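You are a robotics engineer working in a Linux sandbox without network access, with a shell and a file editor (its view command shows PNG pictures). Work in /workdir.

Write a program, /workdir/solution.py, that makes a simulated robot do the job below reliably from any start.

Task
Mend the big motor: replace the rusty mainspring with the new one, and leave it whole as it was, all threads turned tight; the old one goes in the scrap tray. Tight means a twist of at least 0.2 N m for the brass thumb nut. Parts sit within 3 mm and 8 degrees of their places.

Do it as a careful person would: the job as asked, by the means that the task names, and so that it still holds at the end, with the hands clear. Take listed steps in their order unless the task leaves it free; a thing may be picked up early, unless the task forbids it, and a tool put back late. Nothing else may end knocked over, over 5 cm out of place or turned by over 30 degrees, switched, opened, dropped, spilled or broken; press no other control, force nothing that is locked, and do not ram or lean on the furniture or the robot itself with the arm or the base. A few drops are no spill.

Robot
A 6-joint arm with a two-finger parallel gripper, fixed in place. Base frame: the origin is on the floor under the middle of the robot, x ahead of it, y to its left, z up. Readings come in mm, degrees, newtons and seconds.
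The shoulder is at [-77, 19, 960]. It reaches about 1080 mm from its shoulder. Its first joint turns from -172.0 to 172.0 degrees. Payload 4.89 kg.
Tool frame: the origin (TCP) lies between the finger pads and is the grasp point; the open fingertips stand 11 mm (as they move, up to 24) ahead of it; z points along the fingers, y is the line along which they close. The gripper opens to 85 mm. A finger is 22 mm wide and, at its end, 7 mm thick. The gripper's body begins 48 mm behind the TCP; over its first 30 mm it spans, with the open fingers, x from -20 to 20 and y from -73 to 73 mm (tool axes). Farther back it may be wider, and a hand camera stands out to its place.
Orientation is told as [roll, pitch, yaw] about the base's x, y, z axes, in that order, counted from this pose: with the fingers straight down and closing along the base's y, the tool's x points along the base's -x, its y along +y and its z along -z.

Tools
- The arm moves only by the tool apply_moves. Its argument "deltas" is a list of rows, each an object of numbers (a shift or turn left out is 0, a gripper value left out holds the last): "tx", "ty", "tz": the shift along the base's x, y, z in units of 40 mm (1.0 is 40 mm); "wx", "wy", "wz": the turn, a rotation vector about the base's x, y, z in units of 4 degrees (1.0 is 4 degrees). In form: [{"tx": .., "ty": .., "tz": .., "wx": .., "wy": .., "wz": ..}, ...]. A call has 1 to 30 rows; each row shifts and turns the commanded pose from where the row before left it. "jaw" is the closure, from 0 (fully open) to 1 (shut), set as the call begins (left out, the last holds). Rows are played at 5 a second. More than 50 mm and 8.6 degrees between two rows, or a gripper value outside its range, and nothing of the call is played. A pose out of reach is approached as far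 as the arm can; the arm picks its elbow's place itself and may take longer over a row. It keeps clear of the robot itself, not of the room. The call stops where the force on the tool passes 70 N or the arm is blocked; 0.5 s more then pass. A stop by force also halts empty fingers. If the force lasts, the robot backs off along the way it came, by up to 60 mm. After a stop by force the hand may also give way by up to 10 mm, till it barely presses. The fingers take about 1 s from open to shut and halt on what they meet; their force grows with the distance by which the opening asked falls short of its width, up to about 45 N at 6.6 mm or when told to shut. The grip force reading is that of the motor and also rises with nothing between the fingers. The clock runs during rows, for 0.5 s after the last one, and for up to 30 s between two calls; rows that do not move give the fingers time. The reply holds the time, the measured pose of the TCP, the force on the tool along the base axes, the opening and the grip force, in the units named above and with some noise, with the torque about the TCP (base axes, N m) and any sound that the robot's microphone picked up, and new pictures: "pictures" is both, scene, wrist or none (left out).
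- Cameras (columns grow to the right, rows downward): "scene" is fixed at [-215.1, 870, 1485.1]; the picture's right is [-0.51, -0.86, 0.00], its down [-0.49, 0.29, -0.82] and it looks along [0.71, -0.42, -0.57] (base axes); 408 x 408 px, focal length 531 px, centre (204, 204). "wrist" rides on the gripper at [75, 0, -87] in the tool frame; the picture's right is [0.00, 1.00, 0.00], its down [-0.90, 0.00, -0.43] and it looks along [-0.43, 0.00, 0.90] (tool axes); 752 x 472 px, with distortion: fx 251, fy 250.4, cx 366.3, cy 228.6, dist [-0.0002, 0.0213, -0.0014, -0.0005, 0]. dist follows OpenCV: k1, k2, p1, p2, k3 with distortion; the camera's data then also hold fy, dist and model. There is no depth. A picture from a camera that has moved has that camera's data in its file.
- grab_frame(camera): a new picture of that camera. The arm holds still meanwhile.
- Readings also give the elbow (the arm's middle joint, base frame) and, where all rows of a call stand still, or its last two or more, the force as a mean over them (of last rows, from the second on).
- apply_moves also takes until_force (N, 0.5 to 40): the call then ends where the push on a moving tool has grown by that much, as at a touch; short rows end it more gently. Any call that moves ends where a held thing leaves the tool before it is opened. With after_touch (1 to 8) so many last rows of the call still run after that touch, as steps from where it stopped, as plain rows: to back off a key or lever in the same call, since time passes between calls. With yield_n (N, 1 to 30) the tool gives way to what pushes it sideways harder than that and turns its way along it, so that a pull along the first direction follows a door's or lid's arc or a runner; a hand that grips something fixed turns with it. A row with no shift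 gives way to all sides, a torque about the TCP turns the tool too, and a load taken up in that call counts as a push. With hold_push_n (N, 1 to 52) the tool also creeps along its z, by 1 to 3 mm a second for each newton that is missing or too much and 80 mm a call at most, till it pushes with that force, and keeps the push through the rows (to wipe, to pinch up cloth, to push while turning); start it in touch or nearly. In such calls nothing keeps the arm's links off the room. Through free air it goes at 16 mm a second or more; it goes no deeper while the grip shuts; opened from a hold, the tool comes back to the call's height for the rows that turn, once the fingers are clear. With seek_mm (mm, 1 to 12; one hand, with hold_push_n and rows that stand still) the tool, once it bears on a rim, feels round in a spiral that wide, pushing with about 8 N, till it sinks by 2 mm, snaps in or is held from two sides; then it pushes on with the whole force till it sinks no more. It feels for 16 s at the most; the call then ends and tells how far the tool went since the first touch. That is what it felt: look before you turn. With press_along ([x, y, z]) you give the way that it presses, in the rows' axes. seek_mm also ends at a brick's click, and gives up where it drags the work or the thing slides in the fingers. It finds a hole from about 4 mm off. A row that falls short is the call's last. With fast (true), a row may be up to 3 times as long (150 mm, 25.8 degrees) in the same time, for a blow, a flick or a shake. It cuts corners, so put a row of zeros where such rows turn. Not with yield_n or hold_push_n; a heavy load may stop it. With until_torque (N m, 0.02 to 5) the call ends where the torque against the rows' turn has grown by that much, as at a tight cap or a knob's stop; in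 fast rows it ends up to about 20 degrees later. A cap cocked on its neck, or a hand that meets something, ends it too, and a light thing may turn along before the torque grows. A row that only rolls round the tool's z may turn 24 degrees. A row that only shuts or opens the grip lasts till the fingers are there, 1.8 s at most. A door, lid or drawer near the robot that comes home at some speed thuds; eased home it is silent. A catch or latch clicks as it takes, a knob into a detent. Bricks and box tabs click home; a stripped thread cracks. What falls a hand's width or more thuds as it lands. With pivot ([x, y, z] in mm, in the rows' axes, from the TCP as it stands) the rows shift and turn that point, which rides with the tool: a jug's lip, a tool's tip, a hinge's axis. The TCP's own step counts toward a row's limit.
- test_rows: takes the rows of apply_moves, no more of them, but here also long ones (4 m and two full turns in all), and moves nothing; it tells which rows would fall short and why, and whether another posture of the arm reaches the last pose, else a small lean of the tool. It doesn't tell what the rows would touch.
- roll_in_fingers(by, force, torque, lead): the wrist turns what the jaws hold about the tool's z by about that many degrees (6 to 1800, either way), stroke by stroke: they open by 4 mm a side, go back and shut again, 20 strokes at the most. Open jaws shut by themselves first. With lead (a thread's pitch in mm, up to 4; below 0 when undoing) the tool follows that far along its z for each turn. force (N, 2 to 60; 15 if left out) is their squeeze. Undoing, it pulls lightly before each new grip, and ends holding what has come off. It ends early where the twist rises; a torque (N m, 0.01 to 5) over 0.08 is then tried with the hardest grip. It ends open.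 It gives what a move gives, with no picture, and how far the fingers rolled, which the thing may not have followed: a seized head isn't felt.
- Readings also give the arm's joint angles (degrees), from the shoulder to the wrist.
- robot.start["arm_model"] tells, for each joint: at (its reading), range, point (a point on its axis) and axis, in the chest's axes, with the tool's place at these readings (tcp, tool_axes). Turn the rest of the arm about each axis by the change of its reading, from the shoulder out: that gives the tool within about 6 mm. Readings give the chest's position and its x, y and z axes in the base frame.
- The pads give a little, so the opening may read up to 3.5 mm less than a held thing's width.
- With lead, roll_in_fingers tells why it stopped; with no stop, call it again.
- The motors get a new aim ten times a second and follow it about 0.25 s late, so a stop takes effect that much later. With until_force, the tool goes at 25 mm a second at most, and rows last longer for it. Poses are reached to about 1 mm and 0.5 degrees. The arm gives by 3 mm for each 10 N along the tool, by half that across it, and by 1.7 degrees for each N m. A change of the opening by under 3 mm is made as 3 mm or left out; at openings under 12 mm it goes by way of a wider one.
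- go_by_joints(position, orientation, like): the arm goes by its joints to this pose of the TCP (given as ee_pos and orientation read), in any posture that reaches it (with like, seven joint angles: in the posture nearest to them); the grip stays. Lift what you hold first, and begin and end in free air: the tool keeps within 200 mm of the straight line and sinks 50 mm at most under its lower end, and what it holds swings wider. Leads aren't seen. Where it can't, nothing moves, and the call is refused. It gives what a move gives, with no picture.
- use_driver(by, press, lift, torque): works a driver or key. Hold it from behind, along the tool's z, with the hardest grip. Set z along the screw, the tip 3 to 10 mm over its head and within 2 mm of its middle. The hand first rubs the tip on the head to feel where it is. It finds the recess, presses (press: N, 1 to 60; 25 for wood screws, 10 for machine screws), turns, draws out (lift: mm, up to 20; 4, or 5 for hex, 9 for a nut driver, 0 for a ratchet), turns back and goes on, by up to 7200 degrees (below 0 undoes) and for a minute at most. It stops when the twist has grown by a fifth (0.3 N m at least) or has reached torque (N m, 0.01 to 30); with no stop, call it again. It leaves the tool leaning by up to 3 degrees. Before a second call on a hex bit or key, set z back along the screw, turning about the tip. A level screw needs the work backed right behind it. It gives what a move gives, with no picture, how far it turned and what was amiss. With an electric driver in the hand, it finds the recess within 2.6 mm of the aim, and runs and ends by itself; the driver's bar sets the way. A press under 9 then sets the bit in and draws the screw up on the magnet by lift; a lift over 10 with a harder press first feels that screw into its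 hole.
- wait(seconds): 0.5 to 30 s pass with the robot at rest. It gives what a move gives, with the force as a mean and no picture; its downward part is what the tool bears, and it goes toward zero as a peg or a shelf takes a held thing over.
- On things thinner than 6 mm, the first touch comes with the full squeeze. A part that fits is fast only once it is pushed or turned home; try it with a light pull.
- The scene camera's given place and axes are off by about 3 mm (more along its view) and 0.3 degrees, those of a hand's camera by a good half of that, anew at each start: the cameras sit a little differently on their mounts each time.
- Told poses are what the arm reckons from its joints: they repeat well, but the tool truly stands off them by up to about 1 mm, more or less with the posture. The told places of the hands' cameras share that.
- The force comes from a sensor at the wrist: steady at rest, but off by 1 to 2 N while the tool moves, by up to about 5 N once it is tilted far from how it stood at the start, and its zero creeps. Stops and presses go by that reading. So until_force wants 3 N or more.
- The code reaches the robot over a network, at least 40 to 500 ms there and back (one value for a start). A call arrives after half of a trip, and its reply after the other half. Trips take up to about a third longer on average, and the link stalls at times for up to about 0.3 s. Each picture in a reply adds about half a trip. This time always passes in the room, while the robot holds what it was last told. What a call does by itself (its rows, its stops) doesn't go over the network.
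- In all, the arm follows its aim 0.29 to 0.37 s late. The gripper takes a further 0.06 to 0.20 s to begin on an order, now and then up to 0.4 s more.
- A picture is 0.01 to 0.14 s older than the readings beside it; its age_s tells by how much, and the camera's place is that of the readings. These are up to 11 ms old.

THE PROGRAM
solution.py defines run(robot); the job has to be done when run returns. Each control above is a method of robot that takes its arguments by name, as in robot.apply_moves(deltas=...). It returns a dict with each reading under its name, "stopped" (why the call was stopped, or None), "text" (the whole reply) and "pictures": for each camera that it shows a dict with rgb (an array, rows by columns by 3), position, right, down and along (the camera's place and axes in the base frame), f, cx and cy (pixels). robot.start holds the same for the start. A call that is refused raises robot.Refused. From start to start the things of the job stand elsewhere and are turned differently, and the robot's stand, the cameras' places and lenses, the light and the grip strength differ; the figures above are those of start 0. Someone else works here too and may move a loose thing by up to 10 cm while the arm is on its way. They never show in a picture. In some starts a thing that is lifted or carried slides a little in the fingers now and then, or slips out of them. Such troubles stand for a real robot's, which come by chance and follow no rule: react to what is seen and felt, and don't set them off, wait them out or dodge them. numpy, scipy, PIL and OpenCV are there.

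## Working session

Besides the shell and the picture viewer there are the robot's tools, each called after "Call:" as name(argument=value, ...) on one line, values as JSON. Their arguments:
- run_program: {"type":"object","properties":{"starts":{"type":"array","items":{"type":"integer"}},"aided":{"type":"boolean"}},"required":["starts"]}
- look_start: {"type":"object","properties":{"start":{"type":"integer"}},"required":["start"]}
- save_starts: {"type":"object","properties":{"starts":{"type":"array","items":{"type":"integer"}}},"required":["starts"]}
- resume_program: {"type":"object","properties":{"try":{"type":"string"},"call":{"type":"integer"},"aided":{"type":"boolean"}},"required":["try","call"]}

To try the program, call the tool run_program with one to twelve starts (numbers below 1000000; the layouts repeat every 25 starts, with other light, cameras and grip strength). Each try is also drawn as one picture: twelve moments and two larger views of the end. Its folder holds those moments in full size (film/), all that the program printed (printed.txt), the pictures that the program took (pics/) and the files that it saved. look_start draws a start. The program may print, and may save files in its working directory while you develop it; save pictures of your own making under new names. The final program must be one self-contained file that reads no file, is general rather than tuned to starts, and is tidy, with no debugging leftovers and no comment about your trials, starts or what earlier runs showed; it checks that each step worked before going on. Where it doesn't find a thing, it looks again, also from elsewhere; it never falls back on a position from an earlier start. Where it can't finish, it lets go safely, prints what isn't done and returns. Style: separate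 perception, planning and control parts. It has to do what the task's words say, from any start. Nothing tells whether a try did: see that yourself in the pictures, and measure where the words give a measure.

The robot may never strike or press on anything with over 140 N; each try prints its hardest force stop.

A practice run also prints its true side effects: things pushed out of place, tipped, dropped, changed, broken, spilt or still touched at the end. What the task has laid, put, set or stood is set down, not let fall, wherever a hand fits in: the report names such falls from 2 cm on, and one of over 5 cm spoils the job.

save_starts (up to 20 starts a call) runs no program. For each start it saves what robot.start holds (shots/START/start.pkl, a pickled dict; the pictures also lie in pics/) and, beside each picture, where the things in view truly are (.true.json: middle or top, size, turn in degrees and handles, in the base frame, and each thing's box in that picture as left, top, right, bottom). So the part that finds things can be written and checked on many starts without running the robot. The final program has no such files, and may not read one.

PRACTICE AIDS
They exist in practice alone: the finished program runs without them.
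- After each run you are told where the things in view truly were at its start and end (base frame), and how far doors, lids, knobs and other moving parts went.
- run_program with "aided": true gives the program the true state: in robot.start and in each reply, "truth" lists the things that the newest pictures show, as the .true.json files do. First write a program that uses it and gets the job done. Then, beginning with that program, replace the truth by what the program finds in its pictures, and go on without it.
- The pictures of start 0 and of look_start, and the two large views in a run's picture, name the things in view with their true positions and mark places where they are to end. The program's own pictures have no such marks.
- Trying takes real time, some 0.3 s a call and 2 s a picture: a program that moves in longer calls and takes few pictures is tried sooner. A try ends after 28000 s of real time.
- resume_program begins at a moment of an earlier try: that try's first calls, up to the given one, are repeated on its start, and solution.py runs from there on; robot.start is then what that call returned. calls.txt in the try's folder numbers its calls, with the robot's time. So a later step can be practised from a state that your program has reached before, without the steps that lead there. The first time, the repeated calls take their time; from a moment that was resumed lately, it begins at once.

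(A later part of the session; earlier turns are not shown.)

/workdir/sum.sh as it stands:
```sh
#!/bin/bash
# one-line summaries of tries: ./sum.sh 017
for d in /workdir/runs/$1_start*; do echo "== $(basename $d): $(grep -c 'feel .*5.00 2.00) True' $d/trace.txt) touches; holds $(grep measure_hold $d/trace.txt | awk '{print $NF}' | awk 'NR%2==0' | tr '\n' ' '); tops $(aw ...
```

Call:
run_program(starts=[52,53,54,55,56,57,58,59,60,61,62,63], aided=true)

```text
start 52: the program ran to its end; ended at 1720 s after 485 calls; force stops 0; side effects: none; picture: runs/030_start52/film.png
truly, at the start (base frame, mm): new mainspring middle [803.0, 557.0, 769.0], turned -45.0 degrees; ratchet wheel middle [630.0, 636.0, 804.0], turned -45.0 degrees; brass train wheel middle [656.0, 610.0, 795.0], turned -45.0 degrees; green top plate middle [647.0, 619.0, 812.0], turned -45.0 degrees; brass thumb nut middle [602.0, 664.0, 824.0], turned -45.0 degrees; brass thumb nut middle [692.0, 574.0, 824.0], turned -45.0 degrees; black winding knob middle [630.0, 636.0, 832.0], turned -45.0 degrees; rusty mainspring middle [630.0, 636.0, 785.0], turned -45.0 degrees; scrap tray top [856.0, 403.0, 764.0], turned -45.0 degrees
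truly, at the end (base frame, mm): new mainspring middle [630.0, 636.0, 785.0], turned 29.0 degrees; brass train wheel middle [656.0, 610.0, 795.0], turned -45.0 degrees; green top plate middle [647.0, 619.0, 812.0], turned -45.0 degrees; brass thumb nut middle [602.0, 664.0, 824.0], turned 45.0 degrees; brass thumb nut middle [692.0, 574.0, 824.0], turned 23.0 degrees; black winding knob middle [630.0, 636.0, 832.0], turned -45.0 degrees; rusty mainspring middle [855.0, 402.0, 773.0], turned -136.0 degrees; scrap tray top [856.0, 403.0, 764.0], turned -45.0 degrees; big clockwork motor middle [647.0, 619.0, 798.0], turned -45.0 degrees; zero button middle [881.0, 676.0, 783.0], slid to -0.0 (shut 0.0, open 3.0); tachometer spindle middle [827.0, 759.0, 770.0], turned to -0.0 degrees (shut 0.0, open 360.0); hand tachometer middle [870.0, 692.0, 772.0], turned 123.0 degrees; broken mainspring middle [891.0, 568.0, 764.0], turned -45.0 degrees; scrap tray middle [856.0, 403.0, 772.0], turned -45.0 degrees; cork work board middle [675.0, 909.0, 764.0], turned -44.0 degrees; black lead plug middle [895.0, 838.0, 767.0], turned -45.0 degrees
truly, parts that move: zero button slides from 0 (shut) to 3 (open) mm: -0 at the start, -0 to -0 on the way, -0 at the end; tachometer spindle turns from 0 (shut) to 360 (open) degrees: -0 at the start, -0 to -0 on the way, -0 at the end; tachometer pointer turns from 0 (shut) to 270 (open) degrees: 0 at the start, 0 to 0 on the way, 0 at the end; kitchen scale tare button slides from 0 (shut) to 2 (open) mm: -0 at the start, -0 to -0 on the way, -0 at the end; smooth black clockwork motor winding square turns from 0 (shut) to -360 (open) degrees: 0 at the start, 0 to 0 on the way, 0 at the end; smooth black clockwork motor drive shaft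 turns from 0 (shut) to 360 (open) degrees: 0 at the start, 0 to 0 on the way, 0 at the end; electric motor reversing lever turns from 0 (shut) to 28 (open) degrees: 0 at the start, 0 to 0 on the way, 0 at the end; smooth black motor brake lever turns from 0 (shut) to -22 (open) degrees: 0 at the start, 0 to 0 on the way, 0 at the end
the ratchet wheel is no longer where it was; trying again
The motor is mended.

start 53: the program ran to its end; ended at 1765 s after 514 calls; force stops 0; side effects: none; picture: runs/030_start53/film.png
truly, at the start (base frame, mm): new mainspring middle [697.0, 513.0, 769.0], turned -120.0 degrees; brass train wheel middle [620.0, 645.0, 795.0], turned -45.0 degrees; green top plate middle [612.0, 654.0, 812.0], turned -45.0 degrees; brass thumb nut middle [567.0, 699.0, 824.0], turned -45.0 degrees; brass thumb nut middle [657.0, 609.0, 824.0], turned -45.0 degrees; black winding knob middle [595.0, 671.0, 832.0], turned -45.0 degrees; rusty mainspring middle [595.0, 671.0, 785.0], turned -45.0 degrees; scrap tray top [820.0, 438.0, 764.0], turned -45.0 degrees
truly, at the end (base frame, mm): new mainspring middle [592.0, 671.0, 785.0], turned -119.0 degrees; brass train wheel middle [618.0, 646.0, 795.0], turned -45.0 degrees; green top plate middle [610.0, 655.0, 812.0], turned -45.0 degrees; brass thumb nut middle [564.0, 700.0, 824.0], turned 50.0 degrees; brass thumb nut middle [655.0, 610.0, 824.0], turned 25.0 degrees; black winding knob middle [592.0, 672.0, 832.0], turned 31.0 degrees; rusty mainspring middle [819.0, 438.0, 773.0], turned -135.0 degrees; scrap tray top [820.0, 438.0, 764.0], turned -45.0 degrees; big clockwork motor middle [610.0, 655.0, 798.0], turned -45.0 degrees; tachometer spindle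 middle [791.0, 794.0, 770.0], turned to -0.0 degrees (shut 0.0, open 360.0); hand tachometer middle [834.0, 728.0, 772.0], turned 123.0 degrees; broken mainspring middle [855.0, 603.0, 764.0], turned -45.0 degrees; scrap tray middle [820.0, 438.0, 772.0], turned -45.0 degrees; cork work board middle [640.0, 944.0, 764.0], turned -44.0 degrees; black lead plug middle [859.0, 874.0, 767.0], turned -45.0 degrees
truly, parts that move: zero button slides from 0 (shut) to 3 (open) mm: -0 at the start, -0 to -0 on the way, -0 at the end; tachometer spindle turns from 0 (shut) to 360 (open) degrees: -0 at the start, -0 to -0 on the way, -0 at the end; tachometer pointer turns from 0 (shut) to 270 (open) degrees: 0 at the start, 0 to 0 on the way, 0 at the end; kitchen scale tare button slides from 0 (shut) to 2 (open) mm: -0 at the start, -0 to -0 on the way, -0 at the end; smooth black clockwork motor winding square turns from 0 (shut) to -360 (open) degrees: 0 at the start, 0 to 0 on the way, 0 at the end; smooth black clockwork motor drive shaft turns from 0 (shut) to 360 (open) degrees: 0 at the start, 0 to 0 on the way, 0 at the end; electric motor reversing lever turns from 0 (shut) to 28 (open) degrees: 0 at the start, 0 to 0 on the way, 0 at the end; inner terminal nut turns from 0 (shut) to 360 (open) degrees: -0 at the start, -0 to -0 on the way, -0 at the end
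the top plate was not felt where it was seen; trying again
the winding knob is no longer where it was; trying again
The motor is mended.

start 54: the program ran to its end; ended at 2137 s after 657 calls; force stops 0; side effects: none; picture: runs/030_start54/film.png
truly, at the start (base frame, mm): new mainspring middle [645.0, 372.0, 769.0], turned 150.0 degrees; brass train wheel middle [585.0, 539.0, 795.0], turned -45.0 degrees; green top plate middle [576.0, 548.0, 812.0], turned -45.0 degrees; brass thumb nut middle [531.0, 593.0, 824.0], turned -45.0 degrees; brass thumb nut middle [621.0, 503.0, 824.0], turned -45.0 degrees; black winding knob middle [559.0, 565.0, 832.0], turned -45.0 degrees; rusty mainspring middle [559.0, 565.0, 785.0], turned -45.0 degrees; scrap tray top [785.0, 332.0, 764.0], turned -45.0 degrees
truly, at the end (base frame, mm): new mainspring middle [560.0, 565.0, 785.0], turned 151.0 degrees; brass train wheel middle [585.0, 539.0, 795.0], turned -45.0 degrees; green top plate middle [577.0, 549.0, 812.0], turned -45.0 degrees; brass thumb nut middle [532.0, 593.0, 824.0], turned 47.0 degrees; brass thumb nut middle [621.0, 503.0, 824.0], turned 25.0 degrees; black winding knob middle [559.0, 565.0, 832.0], turned -45.0 degrees; rusty mainspring middle [784.0, 332.0, 773.0], turned -140.0 degrees; scrap tray top [785.0, 332.0, 764.0], turned -45.0 degrees; big clockwork motor middle [576.0, 548.0, 798.0], turned -45.0 degrees; zero button middle [810.0, 605.0, 783.0], slid to -0.0 (shut 0.0, open 3.0); tachometer spindle middle [756.0, 688.0, 770.0], turned to -0.0 degrees (shut 0.0, open 360.0); hand tachometer middle [799.0, 622.0, 772.0], turned 123.0 degrees; broken mainspring middle [820.0, 497.0, 764.0], turned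 -45.0 degrees; cork work board middle [597.0, 833.0, 764.0], turned -44.0 degrees; scrap tray middle [785.0, 332.0, 772.0], turned -45.0 degrees; black lead plug middle [824.0, 767.0, 767.0], turned -45.0 degrees
truly, parts that move: kitchen scale tare button slides from 0 (shut) to 2 (open) mm: -0 at the start, -0 to -0 on the way, -0 at the end; tachometer pointer turns from 0 (shut) to 270 (open) degrees: 0 at the start, 0 to 0 on the way, 0 at the end; tachometer spindle turns from 0 (shut) to 360 (open) degrees: -0 at the start, -0 to -0 on the way, -0 at the end; zero button slides from 0 (shut) to 3 (open) mm: -0 at the start, -0 to -0 on the way, -0 at the end; smooth black clockwork motor drive shaft turns from 0 (shut) to 360 (open) degrees: 0 at the start, 0 to 0 on the way, 0 at the end; smooth black motor reversing lever turns from 0 (shut) to -20 (open) degrees: 0 at the start, 0 to 0 on the way, 0 at the end; smooth black motor brake lever turns from 0 (shut) to -22 (open) degrees: 0 at the start, 0 to 0 on the way, 0 at the end; smooth black clockwork motor winding square turns from 0 (shut) to -360 (open) degrees: 0 at the start, 0 to 0 on the way, 0 at the end
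the top plate is no longer where it was; trying again
the top plate does not go onto its post; trying again
the top plate slipped out of the fingers; trying again
The motor is mended.

start 55: the program ran to its end; ended at 1559 s after 449 calls; force stops 0; side effects: none; picture: runs/030_start55/film.png
truly, at the start (base frame, mm): new mainspring middle [513.0, 488.0, 769.0], turned -87.0 degrees; brass train wheel middle [479.0, 645.0, 795.0], turned -45.0 degrees; green top plate middle [470.0, 654.0, 812.0], turned -45.0 degrees; brass thumb nut middle [425.0, 699.0, 824.0], turned -45.0 degrees; brass thumb nut middle [515.0, 609.0, 824.0], turned -45.0 degrees; black winding knob middle [453.0, 671.0, 832.0], turned -45.0 degrees; rusty mainspring middle [453.0, 671.0, 785.0], turned -45.0 degrees; scrap tray top [679.0, 438.0, 764.0], turned -45.0 degrees; scrap tray middle [679.0, 438.0, 772.0], turned -45.0 degrees; big clockwork motor middle [470.0, 654.0, 798.0], turned -45.0 degrees
truly, at the end (base frame, mm): new mainspring middle [454.0, 671.0, 785.0], turned -88.0 degrees; brass train wheel middle [479.0, 645.0, 795.0], turned -45.0 degrees; green top plate middle [470.0, 655.0, 812.0], turned -45.0 degrees; brass thumb nut middle [426.0, 699.0, 824.0], turned -116.0 degrees; brass thumb nut middle [515.0, 609.0, 824.0], turned -134.0 degrees; black winding knob middle [453.0, 671.0, 832.0], turned -45.0 degrees; rusty mainspring middle [678.0, 439.0, 773.0], turned -135.0 degrees; scrap tray top [679.0, 438.0, 764.0], turned -45.0 degrees; big clockwork motor middle [470.0, 654.0, 798.0], turned -45.0 degrees; tachometer spindle middle [650.0, 794.0, 770.0], turned to -0.0 degrees (shut 0.0, open 360.0); hand tachometer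 middle [693.0, 728.0, 772.0], turned 123.0 degrees; broken mainspring middle [714.0, 603.0, 764.0], turned -45.0 degrees; scrap tray middle [679.0, 438.0, 772.0], turned -45.0 degrees; cork work board middle [499.0, 944.0, 764.0], turned -44.0 degrees; black lead plug middle [718.0, 874.0, 767.0], turned -45.0 degrees
truly, parts that move: zero button slides from 0 (shut) to 3 (open) mm: -0 at the start, -0 to -0 on the way, -0 at the end; tachometer spindle turns from 0 (shut) to 360 (open) degrees: -0 at the start, -0 to -0 on the way, -0 at the end; tachometer pointer turns from 0 (shut) to 270 (open) degrees: 0 at the start, 0 to 0 on the way, 0 at the end; kitchen scale tare button slides from 0 (shut) to 2 (open) mm: -0 at the start, -0 to -0 on the way, -0 at the end; smooth black motor reversing lever turns from 0 (shut) to -20 (open) degrees: 0 at the start, 0 to 0 on the way, 0 at the end
The motor is mended.

start 56: the program ran to its end; ended at 1777 s after 469 calls; force stops 0; side effects: none; picture: runs/030_start56/film.png
truly, at the start (base frame, mm): new mainspring middle [619.0, 432.0, 769.0], turned -56.0 degrees; brass train wheel middle [620.0, 575.0, 795.0], turned -45.0 degrees; green top plate middle [612.0, 583.0, 812.0], turned -45.0 degrees; brass thumb nut middle [567.0, 628.0, 824.0], turned -45.0 degrees; brass thumb nut middle [657.0, 538.0, 824.0], turned -45.0 degrees; black winding knob middle [595.0, 600.0, 832.0], turned -45.0 degrees; rusty mainspring middle [595.0, 600.0, 785.0], turned -45.0 degrees; scrap tray top [765.0, 383.0, 764.0], turned -129.0 degrees; big clockwork motor middle [612.0, 583.0, 798.0], turned -45.0 degrees; scrap tray middle [765.0, 383.0, 772.0], turned -129.0 degrees
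truly, at the end (base frame, mm): new mainspring middle [595.0, 600.0, 785.0], turned -56.0 degrees; brass train wheel middle [620.0, 575.0, 795.0], turned -44.0 degrees; green top plate middle [611.0, 583.0, 812.0], turned -45.0 degrees; brass thumb nut middle [567.0, 628.0, 824.0], turned 46.0 degrees; brass thumb nut middle [656.0, 538.0, 824.0], turned 24.0 degrees; black winding knob middle [594.0, 600.0, 832.0], turned -45.0 degrees; rusty mainspring middle [765.0, 384.0, 773.0], turned 142.0 degrees; scrap tray top [765.0, 383.0, 764.0], turned -129.0 degrees; big clockwork motor middle [611.0, 583.0, 798.0], turned -45.0 degrees; zero button middle [845.0, 640.0, 783.0], slid to -0.0 (shut 0.0, open 3.0); tachometer spindle middle [791.0, 723.0, 770.0], turned to -0.0 degrees (shut 0.0, open 360.0); hand tachometer middle [834.0, 657.0, 772.0], turned 123.0 degrees; scrap tray middle [765.0, 383.0, 772.0], turned -129.0 degrees; broken mainspring middle [855.0, 533.0, 764.0], turned -45.0 degrees; cork work board middle [640.0, 873.0, 764.0], turned -44.0 degrees; black lead plug middle [859.0, 803.0, 767.0], turned -45.0 degrees
truly, parts that move: tachometer spindle turns from 0 (shut) to 360 (open) degrees: -0 at the start, -0 to -0 on the way, -0 at the end; tachometer pointer turns from 0 (shut) to 270 (open) degrees: 0 at the start, 0 to 0 on the way, 0 at the end; zero button slides from 0 (shut) to 3 (open) mm: -0 at the start, -0 to -0 on the way, -0 at the end; kitchen scale tare button slides from 0 (shut) to 2 (open) mm: -0 at the start, -0 to -0 on the way, -0 at the end; smooth black clockwork motor winding square turns from 0 (shut) to -360 (open) degrees: 0 at the start, 0 to 0 on the way, 0 at the end; smooth black clockwork motor drive shaft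 turns from 0 (shut) to 360 (open) degrees: 0 at the start, 0 to 0 on the way, 0 at the end; electric motor reversing lever turns from 0 (shut) to 28 (open) degrees: 0 at the start, 0 to 0 on the way, 0 at the end; smooth black motor brake lever turns from 0 (shut) to -22 (open) degrees: 0 at the start, 0 to 0 on the way, 0 at the end
the top plate was not felt where it was seen; trying again
The motor is mended.

start 57: the program ran to its end; ended at 1696 s after 461 calls; force stops 0; side effects: none; picture: runs/030_start57/film.png
truly, at the start (base frame, mm): new mainspring middle [698.0, 509.0, 769.0], turned 169.0 degrees; brass train wheel middle [620.0, 645.0, 795.0], turned -45.0 degrees; green top plate middle [612.0, 654.0, 812.0], turned -45.0 degrees; brass thumb nut middle [567.0, 699.0, 824.0], turned -45.0 degrees; brass thumb nut middle [657.0, 609.0, 824.0], turned -45.0 degrees; black winding knob middle [595.0, 671.0, 832.0], turned -45.0 degrees; rusty mainspring middle [595.0, 671.0, 785.0], turned -45.0 degrees; scrap tray top [820.0, 438.0, 764.0], turned -45.0 degrees
truly, at the end (base frame, mm): new mainspring middle [594.0, 671.0, 785.0], turned 169.0 degrees; brass train wheel middle [620.0, 645.0, 795.0], turned -45.0 degrees; green top plate middle [611.0, 654.0, 812.0], turned -45.0 degrees; brass thumb nut middle [567.0, 699.0, 824.0], turned 47.0 degrees; brass thumb nut middle [656.0, 609.0, 824.0], turned 25.0 degrees; black winding knob middle [594.0, 671.0, 832.0], turned -45.0 degrees; rusty mainspring middle [820.0, 439.0, 773.0], turned -135.0 degrees; scrap tray top [820.0, 438.0, 764.0], turned -45.0 degrees; big clockwork motor middle [611.0, 654.0, 798.0], turned -45.0 degrees; zero button middle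 [845.0, 711.0, 783.0], slid to -0.0 (shut 0.0, open 3.0); tachometer spindle middle [791.0, 794.0, 770.0], turned to -0.0 degrees (shut 0.0, open 360.0); hand tachometer middle [834.0, 728.0, 772.0], turned 123.0 degrees; broken mainspring middle [855.0, 603.0, 764.0], turned -45.0 degrees; scrap tray middle [820.0, 438.0, 772.0], turned -45.0 degrees; cork work board middle [640.0, 944.0, 764.0], turned -44.0 degrees; black lead plug middle [859.0, 874.0, 767.0], turned -45.0 degrees
truly, parts that move: tachometer pointer turns from 0 (shut) to 270 (open) degrees: 0 at the start, 0 to 0 on the way, 0 at the end; tachometer spindle turns from 0 (shut) to 360 (open) degrees: -0 at the start, -0 to -0 on the way, -0 at the end; zero button slides from 0 (shut) to 3 (open) mm: -0 at the start, -0 to -0 on the way, -0 at the end; kitchen scale tare button slides from 0 (shut) to 2 (open) mm: -0 at the start, -0 to -0 on the way, -0 at the end; smooth black clockwork motor winding square turns from 0 (shut) to -360 (open) degrees: 0 at the start, 0 to 0 on the way, 0 at the end; electric motor reversing lever turns from 0 (shut) to 28 (open) degrees: 0 at the start, 0 to 0 on the way, 0 at the end; inner terminal nut turns from 0 (shut) to 360 (open) degrees: -0 at the start, -0 to -0 on the way, -0 at the end; smooth black motor reversing lever turns from 0 (shut) to -20 (open) degrees: 0 at the start, 0 to 0 on the way, 0 at the end
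The motor is mended.

start 58: the program ran to its end; ended at 1785 s after 482 calls; force stops 0; side effects: none; picture: runs/030_start58/film.png
truly, at the start (base frame, mm): new mainspring middle [830.0, 528.0, 769.0], turned 133.0 degrees; brass train wheel middle [656.0, 610.0, 795.0], turned -45.0 degrees; green top plate middle [647.0, 619.0, 812.0], turned -45.0 degrees; brass thumb nut middle [602.0, 664.0, 824.0], turned -45.0 degrees; brass thumb nut middle [692.0, 574.0, 824.0], turned -45.0 degrees; black winding knob middle [630.0, 636.0, 832.0], turned -45.0 degrees; rusty mainspring middle [630.0, 636.0, 785.0], turned -45.0 degrees; scrap tray top [745.0, 432.0, 764.0], turned -48.0 degrees
truly, at the end (base frame, mm): new mainspring middle [630.0, 636.0, 785.0], turned -152.0 degrees; brass train wheel middle [655.0, 610.0, 795.0], turned -45.0 degrees; green top plate middle [647.0, 619.0, 812.0], turned -45.0 degrees; brass thumb nut middle [602.0, 663.0, 824.0], turned 40.0 degrees; brass thumb nut middle [692.0, 574.0, 824.0], turned 25.0 degrees; black winding knob middle [630.0, 635.0, 832.0], turned -45.0 degrees; rusty mainspring middle [744.0, 431.0, 773.0], turned -138.0 degrees; scrap tray top [745.0, 432.0, 764.0], turned -48.0 degrees; big clockwork motor middle [647.0, 618.0, 798.0], turned -45.0 degrees; scrap tray middle [745.0, 432.0, 772.0], turned -48.0 degrees; zero button middle [881.0, 676.0, 783.0], slid to -0.0 (shut 0.0, open 3.0); tachometer spindle middle [827.0, 759.0, 770.0], turned to -0.0 degrees (shut 0.0, open 360.0); hand tachometer middle [870.0, 692.0, 772.0], turned 123.0 degrees; broken mainspring middle [891.0, 568.0, 764.0], turned -45.0 degrees; cork work board middle [675.0, 909.0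, 764.0], turned -44.0 degrees; black lead plug middle [895.0, 838.0, 767.0], turned -45.0 degrees
truly, parts that move: tachometer pointer turns from 0 (shut) to 270 (open) degrees: 0 at the start, 0 to 0 on the way, 0 at the end; zero button slides from 0 (shut) to 3 (open) mm: -0 at the start, -0 to -0 on the way, -0 at the end; tachometer spindle turns from 0 (shut) to 360 (open) degrees: -0 at the start, -0 to -0 on the way, -0 at the end; kitchen scale tare button slides from 0 (shut) to 2 (open) mm: -0 at the start, -0 to -0 on the way, -0 at the end; smooth black clockwork motor winding square turns from 0 (shut) to -360 (open) degrees: 0 at the start, 0 to 0 on the way, 0 at the end; electric motor reversing lever turns from 0 (shut) to 28 (open) degrees: 0 at the start, 0 to 0 on the way, 0 at the end; smooth black clockwork motor drive shaft turns from 0 (shut) to 360 (open) degrees: 0 at the start, 0 to 0 on the way, 0 at the end; inner terminal nut turns from 0 (shut) to 360 (open) degrees: -0 at the start, -0 to -0 on the way, -0 at the end
The motor is mended.

start 59: the program ran to its end; ended at 1604 s after 471 calls; force stops 0; side effects: none; picture: runs/030_start59/film.png
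truly, at the start (base frame, mm): new mainspring middle [435.0, 607.0, 769.0], turned 110.0 degrees; green top plate middle [505.0, 690.0, 812.0], turned -45.0 degrees; brass thumb nut middle [460.0, 735.0, 824.0], turned -45.0 degrees; brass thumb nut middle [550.0, 645.0, 824.0], turned -45.0 degrees; black winding knob middle [488.0, 707.0, 832.0], turned -45.0 degrees; rusty mainspring middle [488.0, 707.0, 785.0], turned -45.0 degrees; scrap tray top [642.0, 545.0, 764.0], turned 99.0 degrees
truly, at the end (base frame, mm): new mainspring middle [489.0, 707.0, 785.0], turned 111.0 degrees; brass train wheel middle [515.0, 681.0, 795.0], turned -45.0 degrees; green top plate middle [505.0, 690.0, 812.0], turned -45.0 degrees; brass thumb nut middle [461.0, 734.0, 824.0], turned -112.0 degrees; brass thumb nut middle [551.0, 645.0, 824.0], turned 36.0 degrees; black winding knob middle [489.0, 707.0, 832.0], turned -12.0 degrees; rusty mainspring middle [641.0, 544.0, 773.0], turned -171.0 degrees; scrap tray top [642.0, 545.0, 764.0], turned 99.0 degrees; big clockwork motor middle [506.0, 690.0, 798.0], turned -45.0 degrees; scrap tray middle [642.0, 545.0, 772.0], turned 99.0 degrees; tachometer spindle middle [685.0, 830.0, 770.0], turned to -0.0 degrees (shut 0.0, open 360.0); hand tachometer middle [728.0, 763.0, 772.0], turned 123.0 degrees; broken mainspring middle [749.0, 639.0, 764.0], turned -45.0 degrees; cork work board middle [533.0, 980.0, 764.0], turned -44.0 degrees; black lead plug middle [753.0, 909.0, 767.0], turned -45.0 degrees
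truly, parts that move: tachometer spindle turns from 0 (shut) to 360 (open) degrees: -0 at the start, -0 to -0 on the way, -0 at the end; tachometer pointer turns from 0 (shut) to 270 (open) degrees: 0 at the start, 0 to 0 on the way, 0 at the end; zero button slides from 0 (shut) to 3 (open) mm: -0 at the start, -0 to -0 on the way, -0 at the end; kitchen scale tare button slides from 0 (shut) to 2 (open) mm: -0 at the start, -0 to -0 on the way, -0 at the end; smooth black clockwork motor winding square turns from 0 (shut) to -360 (open) degrees: 0 at the start, 0 to 0 on the way, 0 at the end; electric motor reversing lever turns from 0 (shut) to 28 (open) degrees: 0 at the start, 0 to 0 on the way, 0 at the end; smooth black clockwork motor drive shaft turns from 0 (shut) to 360 (open) degrees: 0 at the start, 0 to 0 on the way, 0 at the end; inner terminal nut turns from 0 (shut) to 360 (open) degrees: -0 at the start, -0 to -0 on the way, -0 at the end
the winding knob slipped out of the fingers; trying again
The motor is mended.

start 60: the program ran to its end; ended at 1568 s after 462 calls; force stops 0; side effects: none; picture: runs/030_start60/film.png
truly, at the start (base frame, mm): new mainspring middle [678.0, 440.0, 769.0], turned -135.0 degrees; brass train wheel middle [620.0, 575.0, 795.0], turned -45.0 degrees; green top plate middle [612.0, 583.0, 812.0], turned -45.0 degrees; brass thumb nut middle [567.0, 628.0, 824.0], turned -45.0 degrees; brass thumb nut middle [657.0, 538.0, 824.0], turned -45.0 degrees; black winding knob middle [595.0, 600.0, 832.0], turned -45.0 degrees; rusty mainspring middle [595.0, 600.0, 785.0], turned -45.0 degrees; scrap tray top [820.0, 368.0, 764.0], turned -45.0 degrees
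truly, at the end (base frame, mm): new mainspring middle [594.0, 601.0, 785.0], turned -135.0 degrees; brass train wheel middle [620.0, 575.0, 795.0], turned -50.0 degrees; green top plate middle [612.0, 584.0, 812.0], turned -45.0 degrees; brass thumb nut middle [567.0, 628.0, 824.0], turned 44.0 degrees; brass thumb nut middle [656.0, 538.0, 824.0], turned 25.0 degrees; black winding knob middle [595.0, 600.0, 832.0], turned -45.0 degrees; rusty mainspring middle [820.0, 369.0, 773.0], turned -136.0 degrees; scrap tray top [820.0, 368.0, 764.0], turned -45.0 degrees; big clockwork motor middle [611.0, 583.0, 798.0], turned -45.0 degrees; zero button middle [845.0, 640.0, 783.0], slid to -0.0 (shut 0.0, open 3.0); tachometer spindle middle [791.0, 723.0, 770.0], turned to -0.0 degrees (shut 0.0, open 360.0); hand tachometer middle [834.0, 657.0, 772.0], turned 123.0 degrees; broken mainspring middle [855.0, 533.0, 764.0], turned -45.0 degrees; scrap tray middle [820.0, 368.0, 772.0], turned -45.0 degrees; cork work board middle [640.0, 873.0, 764.0], turned -44.0 degrees; black lead plug middle [859.0, 803.0, 767.0], turned -45.0 degrees
truly, parts that move: zero button slides from 0 (shut) to 3 (open) mm: -0 at the start, -0 to -0 on the way, -0 at the end; tachometer pointer turns from 0 (shut) to 270 (open) degrees: 0 at the start, 0 to 0 on the way, 0 at the end; tachometer spindle turns from 0 (shut) to 360 (open) degrees: -0 at the start, -0 to -0 on the way, -0 at the end; smooth black clockwork motor drive shaft turns from 0 (shut) to 360 (open) degrees: 0 at the start, 0 to 0 on the way, 0 at the end; kitchen scale tare button slides from 0 (shut) to 2 (open) mm: -0 at the start, -0 to -0 on the way, -0 at the end; electric motor reversing lever turns from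 0 (shut) to 28 (open) degrees: 0 at the start, 0 to 0 on the way, 0 at the end; smooth black clockwork motor winding square turns from 0 (shut) to -360 (open) degrees: 0 at the start, 0 to 0 on the way, 0 at the end; smooth black motor brake lever turns from 0 (shut) to -22 (open) degrees: 0 at the start, 0 to 0 on the way, 0 at the end
The motor is mended.

start 61: the program ran to its end; ended at 1852 s after 457 calls; force stops 0; side effects: none; picture: runs/030_start61/film.png
truly, at the start (base frame, mm): new mainspring middle [493.0, 786.0, 769.0], turned -163.0 degrees; brass train wheel middle [620.0, 645.0, 795.0], turned -45.0 degrees; green top plate middle [612.0, 654.0, 812.0], turned -45.0 degrees; brass thumb nut middle [567.0, 699.0, 824.0], turned -45.0 degrees; brass thumb nut middle [657.0, 609.0, 824.0], turned -45.0 degrees; black winding knob middle [595.0, 671.0, 832.0], turned -45.0 degrees; rusty mainspring middle [595.0, 671.0, 785.0], turned -45.0 degrees; scrap tray top [820.0, 438.0, 764.0], turned -45.0 degrees
truly, at the end (base frame, mm): new mainspring middle [595.0, 671.0, 785.0], turned -163.0 degrees; brass train wheel middle [620.0, 645.0, 795.0], turned -45.0 degrees; green top plate middle [612.0, 654.0, 812.0], turned -45.0 degrees; brass thumb nut middle [567.0, 699.0, 824.0], turned 49.0 degrees; brass thumb nut middle [656.0, 609.0, 824.0], turned 23.0 degrees; black winding knob middle [595.0, 671.0, 832.0], turned -45.0 degrees; rusty mainspring middle [820.0, 440.0, 773.0], turned -135.0 degrees; scrap tray top [820.0, 438.0, 764.0], turned -45.0 degrees; big clockwork motor middle [612.0, 654.0, 798.0], turned -45.0 degrees; tachometer spindle middle [791.0, 794.0, 770.0], turned to -0.0 degrees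 (shut 0.0, open 360.0); hand tachometer middle [834.0, 728.0, 772.0], turned 123.0 degrees; broken mainspring middle [855.0, 603.0, 764.0], turned -45.0 degrees; scrap tray middle [820.0, 438.0, 772.0], turned -45.0 degrees; cork work board middle [640.0, 944.0, 764.0], turned -44.0 degrees; black lead plug middle [859.0, 874.0, 767.0], turned -45.0 degrees
truly, parts that move: zero button slides from 0 (shut) to 3 (open) mm: -0 at the start, -0 to -0 on the way, -0 at the end; tachometer spindle turns from 0 (shut) to 360 (open) degrees: -0 at the start, -0 to -0 on the way, -0 at the end; tachometer pointer turns from 0 (shut) to 270 (open) degrees: 0 at the start, 0 to 0 on the way, 0 at the end; kitchen scale tare button slides from 0 (shut) to 2 (open) mm: -0 at the start, -0 to -0 on the way, -0 at the end; smooth black clockwork motor winding square turns from 0 (shut) to -360 (open) degrees: 0 at the start, 0 to 0 on the way, 0 at the end; electric motor reversing lever turns from 0 (shut) to 28 (open) degrees: 0 at the start, 0 to 0 on the way, 0 at the end; outer terminal nut turns from 0 (shut) to 360 (open) degrees: -0 at the start, -0 to -0 on the way, -0 at the end; smooth black motor reversing lever turns from 0 (shut) to -20 (open) degrees: 0 at the start, 0 to 0 on the way, 0 at the end
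The motor is mended.

start 62: the program ran to its end; ended at 1585 s after 463 calls; force stops 0; side effects: none; picture: runs/030_start62/film.png
truly, at the start (base frame, mm): new mainspring middle [677.0, 623.0, 769.0], turned 41.0 degrees; brass train wheel middle [550.0, 716.0, 795.0], turned -45.0 degrees; green top plate middle [541.0, 725.0, 812.0], turned -45.0 degrees; brass thumb nut middle [496.0, 770.0, 824.0], turned -45.0 degrees; brass thumb nut middle [586.0, 680.0, 824.0], turned -45.0 degrees; black winding knob middle [524.0, 742.0, 832.0], turned -45.0 degrees; rusty mainspring middle [524.0, 742.0, 785.0], turned -45.0 degrees; scrap tray top [750.0, 509.0, 764.0], turned -45.0 degrees
truly, at the end (base frame, mm): new mainspring middle [524.0, 742.0, 785.0], turned 41.0 degrees; brass train wheel middle [549.0, 716.0, 795.0], turned -45.0 degrees; green top plate middle [541.0, 725.0, 812.0], turned -45.0 degrees; brass thumb nut middle [496.0, 770.0, 824.0], turned -114.0 degrees; brass thumb nut middle [586.0, 680.0, 824.0], turned 45.0 degrees; black winding knob middle [524.0, 742.0, 832.0], turned -46.0 degrees; rusty mainspring middle [749.0, 509.0, 773.0], turned -135.0 degrees; scrap tray top [750.0, 509.0, 764.0], turned -45.0 degrees; big clockwork motor middle [541.0, 725.0, 798.0], turned -45.0 degrees; tachometer spindle middle [721.0, 865.0, 770.0], turned to -0.0 degrees (shut 0.0, open 360.0); hand tachometer middle [764.0, 798.0, 772.0], turned 123.0 degrees; broken mainspring middle [785.0, 674.0, 764.0], turned -45.0 degrees; scrap tray middle [750.0, 509.0, 772.0], turned -45.0 degrees; cork work board middle [569.0, 1015.0, 764.0], turned -44.0 degrees; black lead plug middle [789.0, 944.0, 767.0],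 turned -45.0 degrees
truly, parts that move: tachometer spindle turns from 0 (shut) to 360 (open) degrees: -0 at the start, -0 to -0 on the way, -0 at the end; tachometer pointer turns from 0 (shut) to 270 (open) degrees: 0 at the start, 0 to 0 on the way, 0 at the end; zero button slides from 0 (shut) to 3 (open) mm: -0 at the start, -0 to -0 on the way, -0 at the end; kitchen scale tare button slides from 0 (shut) to 2 (open) mm: -0 at the start, -0 to -0 on the way, -0 at the end; smooth black clockwork motor winding square turns from 0 (shut) to -360 (open) degrees: 0 at the start, 0 to 0 on the way, 0 at the end; smooth black clockwork motor drive shaft turns from 0 (shut) to 360 (open) degrees: 0 at the start, 0 to 0 on the way, 0 at the end
The motor is mended.

start 63: the program ran to its end; ended at 1646 s after 458 calls; force stops 0; side effects: none; picture: runs/030_start63/film.png
truly, at the start (base frame, mm): new mainspring middle [705.0, 558.0, 769.0], turned -50.0 degrees; brass train wheel middle [550.0, 645.0, 795.0], turned -45.0 degrees; green top plate middle [541.0, 654.0, 812.0], turned -45.0 degrees; brass thumb nut middle [496.0, 699.0, 824.0], turned -45.0 degrees; brass thumb nut middle [586.0, 609.0, 824.0], turned -45.0 degrees; black winding knob middle [524.0, 671.0, 832.0], turned -45.0 degrees; rusty mainspring middle [524.0, 671.0, 785.0], turned -45.0 degrees; scrap tray top [643.0, 450.0, 764.0], turned 65.0 degrees; big clockwork motor middle [541.0, 654.0, 798.0], turned -45.0 degrees; scrap tray middle [643.0, 450.0, 772.0], turned 65.0 degrees
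truly, at the end (base frame, mm): new mainspring middle [524.0, 671.0, 785.0], turned -50.0 degrees; brass train wheel middle [550.0, 645.0, 795.0], turned -45.0 degrees; green top plate middle [541.0, 655.0, 812.0], turned -45.0 degrees; brass thumb nut middle [496.0, 699.0, 824.0], turned -122.0 degrees; brass thumb nut middle [586.0, 609.0, 824.0], turned 45.0 degrees; black winding knob middle [524.0, 671.0, 832.0], turned -46.0 degrees; rusty mainspring middle [643.0, 451.0, 773.0], turned 155.0 degrees; scrap tray top [643.0, 450.0, 764.0], turned 65.0 degrees; big clockwork motor middle [541.0, 654.0, 798.0], turned -45.0 degrees; scrap tray middle [643.0, 450.0, 772.0], turned 65.0 degrees; zero button middle [775.0, 711.0, 783.0], slid to -0.0 (shut 0.0, open 3.0); tachometer spindle middle [721.0, 794.0, 770.0], turned to -0.0 degrees (shut 0.0, open 360.0); hand tachometer middle [764.0, 728.0, 772.0], turned 123.0 degrees; broken mainspring middle [785.0, 603.0, 764.0], turned -45.0 degrees; cork work board middle [569.0, 944.0, 764.0], turned -44.0 degrees; black lead plug middle [789.0, 874.0, 767.0], turned -45.0 degrees
truly, parts that move: zero button slides from 0 (shut) to 3 (open) mm: -0 at the start, -0 to -0 on the way, -0 at the end; tachometer spindle turns from 0 (shut) to 360 (open) degrees: -0 at the start, -0 to -0 on the way, -0 at the end; tachometer pointer turns from 0 (shut) to 270 (open) degrees: 0 at the start, 0 to 0 on the way, 0 at the end; kitchen scale tare button slides from 0 (shut) to 2 (open) mm: -0 at the start, -0 to -0 on the way, -0 at the end; smooth black clockwork motor winding square turns from 0 (shut) to -360 (open) degrees: 0 at the start, 0 to 0 on the way, 0 at the end; electric motor reversing lever turns from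 0 (shut) to 28 (open) degrees: 0 at the start, 0 to 0 on the way, 0 at the end; smooth black clockwork motor drive shaft turns from 0 (shut) to 360 (open) degrees: 0 at the start, 0 to 0 on the way, 0 at the end; smooth black motor brake lever turns from 0 (shut) to -22 (open) degrees: 0 at the start, 0 to 0 on the way, 0 at the end
The motor is mended.
```

```bash
cd /workdir; cp -r src src_030; ./sum.sh 030 | cut -c1-260; for s in 53 56; do echo; head -16 runs/030_start$s/trace.txt | cut -c1-200; done
```

```text
== 030_start52: 7 touches; holds 0.62 0.39 0.19 0.26 0.42 0.08 0.54 ; tops 0.10 0.10 0.00 0.00 0.10 0.20 0.20 ; tw 0.32/0.42 0.31/0.33 
 279  1017s PRINT the ratchet wheel is no longer where it was; trying again
== 030_start53: 8 touches; holds 0.15 0.24 0.14 0.08 0.05 0.37 0.81 ; tops 0.10 0.10 0.20 0.00 0.20 0.00 0.30 ; tw 0.35/0.36 0.34/0.36 
  18    43s PRINT the top plate was not felt where it was seen; trying again
 247   943s     ! stopped in row 3: the held thing left the tool; the commanded pose is now the measured one
 441  1628s PRINT the winding knob is no longer where it was; trying again
== 030_start54: 27 touches; holds 0.09 0.07 0.19 0.00 0.93 0.36 0.56 0.33 ; tops -0.10 -0.10 -0.10 -0.10 0.10 -0.20 0.10 ; tw 0.35/0.35 0.34/0.39 
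 309  1098s PRINT the top plate is no longer where it was; trying again
 426  1314s PRINT the top plate does not go onto its post; trying again
 458  1408s PRINT the top plate slipped out of the fingers; trying again
== 030_start55: 7 touches; holds 0.06 0.28 0.10 0.18 0.21 0.30 0.04 ; tops 0.00 0.00 0.00 0.00 -0.20 0.00 0.00 ; tw 0.39/0.41 0.35/0.39 
== 030_start56: 7 touches; holds 0.17 0.50 0.04 0.11 0.07 0.27 0.04 ; tops 0.30 0.40 0.20 0.20 0.40 0.20 0.40 ; tw 0.34/0.32 0.35/0.34 
  20    52s PRINT the top plate was not felt where it was seen; trying again
== 030_start57: 8 touches; holds 0.23 0.25 0.09 0.20 0.22 0.55 0.24 ; tops 0.10 0.10 0.10 -0.10 0.30 0.20 0.10 ; tw 0.4/0.36 0.37/0.39 
== 030_start58: 7 touches; holds 0.63 0.19 0.56 0.52 0.23 0.34 0.23 ; tops 0.20 0.10 0.00 0.00 0.10 0.00 0.00 ; tw 0.4/0.39 0.38/0.43 
== 030_start59: 8 touches; holds 0.04 0.07 0.00 0.26 0.08 0.61 0.04 ; tops 0.00 0.00 0.10 0.10 0.10 0.00 0.00 ; tw 0.43/0.37 0.35/0.36 
  48   100s PRINT the winding knob slipped out of the fingers; trying again
== 030_start60: 7 touches; holds 0.20 0.30 0.14 0.12 0.23 0.47 0.28 ; tops 0.00 0.30 0.10 -0.10 0.20 0.10 0.00 ; tw 0.28/0.33 0.35/0.35 
 260   916s     ! stopped in row 3: the held thing left the tool; the commanded pose is now the measured one
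== 030_start61: 7 touches; holds 0.21 0.06 0.11 0.06 0.10 0.56 0.02 ; tops -0.20 0.00 -0.20 -0.10 -0.20 0.10 -0.10 ; tw 0.4/0.44 0.33/0.43 
== 030_start62: 7 touches; holds 0.03 0.20 0.08 0.03 0.17 0.43 0.27 ; tops 0.20 0.20 0.00 0.20 0.10 0.10 0.20 ; tw 0.36/0.44 0.26/0.37 
== 030_start63: 7 touches; holds 0.09 0.28 0.07 0.23 0.23 0.57 0.27 ; tops 0.30 0.40 0.10 0.00 0.30 0.20 0.20 ; tw 0.44/0.38 0.4/0.47 

   4     9s   sight_motor ( (610.6 655.6 760.0 y135.00)) -> (630.7 635.7 760.0 y-45.38)
  14    34s   fit_mount ((     ) (630.7 635.7 760.0 y-45.38)) -> ([0.8, -2.3, -1.1, 0.0, 0.0, -0.1] (629.5 635.1 755.2 y-45.23))
  17    42s     feel ([-0.0, 0.4, -28.6] 4.00 4.00) True [652.6, 611.3, 854.8]  w 9.6
  18    43s   feel_top ( top plate) -> 18.10
  18    43s PRINT the top plate was not felt where it was seen; trying again
  18    43s > recover ( the top plate was not felt where it was seen)
  22    50s   sight_motor ( (610.6 655.6 760.0 y135.00)) -> (610.6 652.1 760.0 y-45.19)
  32    75s   fit_mount ((     ) (610.6 652.1 760.0 y-45.19)) -> ([0.5, -2.2, -1.1, 0.1, 0.1, -0.1] (611.5 653.2 755.1 y-45.20))
  36    86s     feel ([-0.0, -0.0, -24.0] 4.00 1.00) True [634.4, 629.1, 842.0]  w 8.7
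  37    88s   feel_top ( top plate) -> 5.39
  42   100s   survey
  42   100s   sight_tray ( [611.5, 653.2, 760.5] 0.20) -> None
  44   105s   survey
  44   105s   sight_tray ( [611.5, 653.2, 760.5] 0.20) -> (817.4 437.6 760.5 y135.00)
  46   110s   survey
  46   110s   sight_tray ( [611.5, 653.2, 760.5] 0.20) -> (815.1 439.1 760.5 y135.00)

   4     7s   sight_motor ( (622.4 584.4 760.0 y136.22)) -> (594.7 600.9 760.0 y135.11)
  14    34s   fit_mount ((     ) (594.7 600.9 760.0 y135.11)) -> ([0.2, -0.9, -0.4, 0.0, 0.0, 0.0] (594.0 600.8 758.6 y134.93))
  19    51s     feel ([0.4, -1.2, -28.8] 4.00 4.00) True [570.1, 624.1, 855.5]  w 8.0
  20    52s   feel_top ( top plate) -> 15.35
  20    52s PRINT the top plate was not felt where it was seen; trying again
  20    52s > recover ( the top plate was not felt where it was seen)
  25    62s   sight_motor ( (623.1 584.4 760.0 y135.00)) -> (611.8 582.5 760.0 y-44.87)
  35    90s   fit_mount ((     ) (611.8 582.5 760.0 y-44.87)) -> ([-0.0, -0.8, -0.4, 0.0, 0.1, 0.0] (612.0 582.9 758.6 y-45.06))
  40   104s     feel ([-0.0, -0.0, -24.0] 4.00 1.00) True [635.7, 560.1, 842.1]  w 9.2
  41   106s   feel_top ( top plate) -> 1.92
  45   117s   survey
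  45   117s   sight_tray ( [612.0, 582.9, 760.6] 0.20) -> None
  47   123s   survey
  47   123s   sight_tray ( [612.0, 582.9, 760.6] 0.20) -> (764.7 383.7 760.6 y51.63)
  49   128s   survey
  49   128s   sight_tray ( [612.0, 582.9, 760.6] 0.20) -> (763.8 382.5 760.6 y51.34)
```

```bash
cd /workdir; awk '/> put_on \( top/{on=1} /> put_on \( second/{on=0} on' runs/030_start54/trace.txt | cut -c1-170 | awk 'NR<22 || NR>38' | head -90
```

```text
 301  1075s > put_on ( top plate)
 303  1078s   motor (576.2 548.4 761.6 y-44.97)
 303  1078s > find ( top plate)
 305  1085s    sight top plate score 0.83 moved [0.2, 0.1, 0.0] yaw 0.01 TRUE d=[-0.1, 0.1, -1.6] tilt 0 yaw -45.0
 305  1085s    way [443.1 724.9 783.0 y135.0 l0]
 309  1098s    sight top plate score 0.35 moved [-16.6, 94.5, 0.0] yaw -2.28 TRUE d=[-0.5, -0.4, -1.6] tilt 0 yaw -47.0
 309  1098s PRINT the top plate is no longer where it was; trying again
 309  1098s > recover ( the top plate is no longer where it was)
 310  1111s > put_on ( top plate)
 312  1115s   motor (576.0 548.6 761.6 y-44.94)
 312  1115s > find ( top plate)
 314  1122s    sight top plate score 0.77 moved [-16.3, 94.0, 0.0] yaw -2.21 TRUE d=[-0.8, 0.1, -1.6] tilt 0 yaw -47.0
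 314  1122s    way [426.8 818.9 783.0 y132.8 l0]
 319  1143s    sight top plate score 0.79 moved [-0.7, 0.3, 0.0] yaw -0.07 TRUE d=[-0.2, -0.2, -1.6] tilt 0 yaw -47.0
 325  1156s    sight top plate score 0.77 moved [0.1, 0.1, 0.0] yaw 0.02 TRUE d=[-0.2, -0.3, -1.6] tilt 0 yaw -47.0
 327  1163s    sight top plate score 0.17 NONE TRUE d=[0.5, -0.6, -7.7] tilt 1 yaw -47.0
 327  1163s   measure_hold () -> 0.00
 332  1178s    sight top plate score 0.00 NONE TRUE d=[0.4, -1.1, -7.0] tilt 1 yaw -45.0
 332  1178s   measure_hold () -> 0.00
 335  1186s     feel ([-0.0, -0.0, -8.4] 5.00 2.00) False [575.8, 548.3, 843.1] foot (575.8 548.3 821.6 y-44.90) w 50.8
 336  1188s     feel ([-0.0, -0.0, -20.1] 5.00 2.00) True [576.2, 548.6, 835.2] foot (576.2 548.6 813.7 y-44.90) w 50.8
 426  1314s PRINT the top plate does not go onto its post; trying again
 426  1314s > recover ( the top plate does not go onto its post)
 426  1314s > park ()
 426  1314s   choose_spot ( (576.0 548.6 761.6 y-44.94)  ) -> (441.4 725.2 761.6 y-44.94)
 430  1324s     feel ([-0.0, -0.0, -37.0] 4.00 4.00) False [441.9, 724.7, 790.9] foot (441.9 724.7 769.4 y-44.80) w 50.8
 431  1326s     feel ([-0.0, -0.0, -18.0] 4.00 1.00) True [441.6, 724.9, 789.5] foot (441.6 724.9 768.0 y-44.80) w 50.8
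 431  1326s   lower_onto ( (441.4 725.2 761.6 y-44.94)) -> 6.45
 431  1326s   choose_spot ( (576.0 548.6 761.6 y-44.94)  ) -> (724.5 555.8 761.6 y-44.94)
 435  1338s     feel ([-0.0, -0.0, -37.0] 4.00 4.00) False [724.4, 555.8, 791.7] foot (724.3 555.8 770.2 y-45.20) w 50.8
 436  1340s     feel ([-0.0, -0.0, -18.0] 4.00 1.00) True [724.8, 555.9, 789.5] foot (724.8 555.9 768.0 y-45.20) w 50.8
 436  1340s   lower_onto ( (724.5 555.8 761.6 y-44.94)) -> 6.45
 436  1340s   choose_spot ( (576.0 548.6 761.6 y-44.94)  ) -> (363.7 703.9 761.6 y-44.94)
 440  1352s     feel ([-0.0, -0.0, -37.0] 4.00 4.00) False [363.8, 704.1, 791.0] foot (363.9 704.0 769.5 y-44.70) w 50.8
 441  1354s     feel ([-0.0, -0.0, -18.0] 4.00 1.00) True [363.8, 704.4, 789.6] foot (363.8 704.4 768.1 y-44.70) w 50.8
 441  1354s   lower_onto ( (363.7 703.9 761.6 y-44.94)) -> 6.55
 444  1361s > put_on ( top plate)
 446  1365s   motor (576.5 548.4 761.6 y-45.04)
 446  1365s > find ( top plate)
 448  1372s    sight top plate score 0.80 moved [0.6, -0.6, 0.0] yaw 0.17 TRUE d=[-0.4, 0.2, -1.6] tilt 0 yaw -45.0
 448  1372s    way [364.4 703.8 783.0 y135.2 l0]
 451  1383s    sight top plate score 0.78 moved [-0.1, 0.1, 0.0] yaw 0.01 TRUE d=[-0.3, 0.1, -1.6] tilt 0 yaw -45.0
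 453  1390s    sight top plate score 0.77 moved [-0.1, 0.0, 0.0] yaw -0.02 TRUE d=[-0.2, 0.0, -1.6] tilt 0 yaw -45.0
 455  1398s    sight top plate score 0.73 moved [0.0, -0.2, 0.0] yaw -0.12 TRUE d=[-0.2, 0.2, -1.9] tilt 0 yaw -45.0
 455  1398s   measure_hold () -> 0.20
 458  1408s PRINT the top plate slipped out of the fingers; trying again
 458  1408s > recover ( the top plate slipped out of the fingers)
 459  1410s > put_on ( top plate)
 461  1414s   motor (576.6 548.6 761.6 y-44.99)
 461  1414s > find ( top plate)
 463  1422s   survey
 463  1422s   sight_tray ( [576.6, 548.6, 761.6] 0.20) -> None
 471  1436s   sight_fallen_plate ((   ) (362.5 702.5 761.6 y135.55)) -> (<362.0 705.2 763.2 tilt 92 to 136> 3.50)
 471  1436s > set_right ( top plate <362.0 705.2 763.2 tilt 92 to 136> ((117.99 [404.9 663.3 784.0 y-44.3 l0] 50.70 ) (76.95 [390.6 677.3 784.0 y-44.3 l0] 50.70 ) (49.51 
 471  1436s    way [362.0 705.2 784.0 y-44.3 l0] width 50.70 hold lean 0 [0.0, 0.0, 22.5]
 476  1456s     feel ([0.0, 0.0, 87.2] 12.00 3.00) False [361.4, 704.9, 871.5] foot (361.3 704.9 849.0 y135.80) w 50.8
 476  1456s > park ()
 476  1456s   choose_spot ( (576.6 548.6 761.6 y-44.99)  ) -> (477.6 732.5 761.6 y-44.99)
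 479  1468s     feel ([-0.0, -0.0, -37.0] 4.00 4.00) False [477.8, 732.6, 792.3] foot (477.9 732.7 769.8 y-45.00) w 50.8
 480  1471s     feel ([-0.0, -0.0, -18.0] 4.00 1.00) True [477.8, 733.0, 784.9] foot (477.9 733.0 762.4 y-44.90) w 50.8
 480  1471s   lower_onto ( (477.6 732.5 761.6 y-44.99)) -> 0.85
 485  1480s    sight top plate score 0.83 moved [-0.9, 0.9, 0.0] yaw 0.14 TRUE d=[-0.0, 0.1, -1.6] tilt 0 yaw 135.0
 485  1480s    way [477.0 733.9 783.0 y-44.9 l0]
 492  1502s    sight top plate score 0.79 moved [-0.6, 0.5, 0.0] yaw -0.02 TRUE d=[0.6, -0.3, -1.6] tilt 0 yaw 135.0
 495  1510s    sight top plate score 0.79 moved [0.2, -0.1, 0.0] yaw -0.03 TRUE d=[0.3, -0.2, -1.6] tilt 0 yaw 135.0
 497  1518s    sight top plate score 0.75 moved [0.7, -0.6, 0.0] yaw -0.30 TRUE d=[0.0, -0.1, -1.0] tilt 0 yaw 135.0
 497  1518s   measure_hold () -> 0.93
 501  1534s    sight top plate score 0.63 moved [0.4, -0.5, 0.0] yaw 0.08 TRUE d=[-0.2, -0.1, -0.5] tilt 1 yaw -45.0
 501  1534s   measure_hold () -> 0.63
 504  1543s     feel ([-0.0, -0.0, -8.8] 5.00 2.00) False [577.4, 548.4, 843.1] foot (577.2 548.5 821.6 y-45.02) w 50.8
 509  1551s     feel ([-0.0, -0.0, -20.4] 5.00 2.00) True [576.9, 548.5, 829.0] foot (576.7 548.8 807.5 y-45.02) w 50.8
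 516  1566s     feel ([-0.0, -0.0, -10.0] 4.00 1.00) True [600.0, 525.0, 843.0]  w 7.9
 517  1568s   feel_top ( top plate) -> -0.10
```

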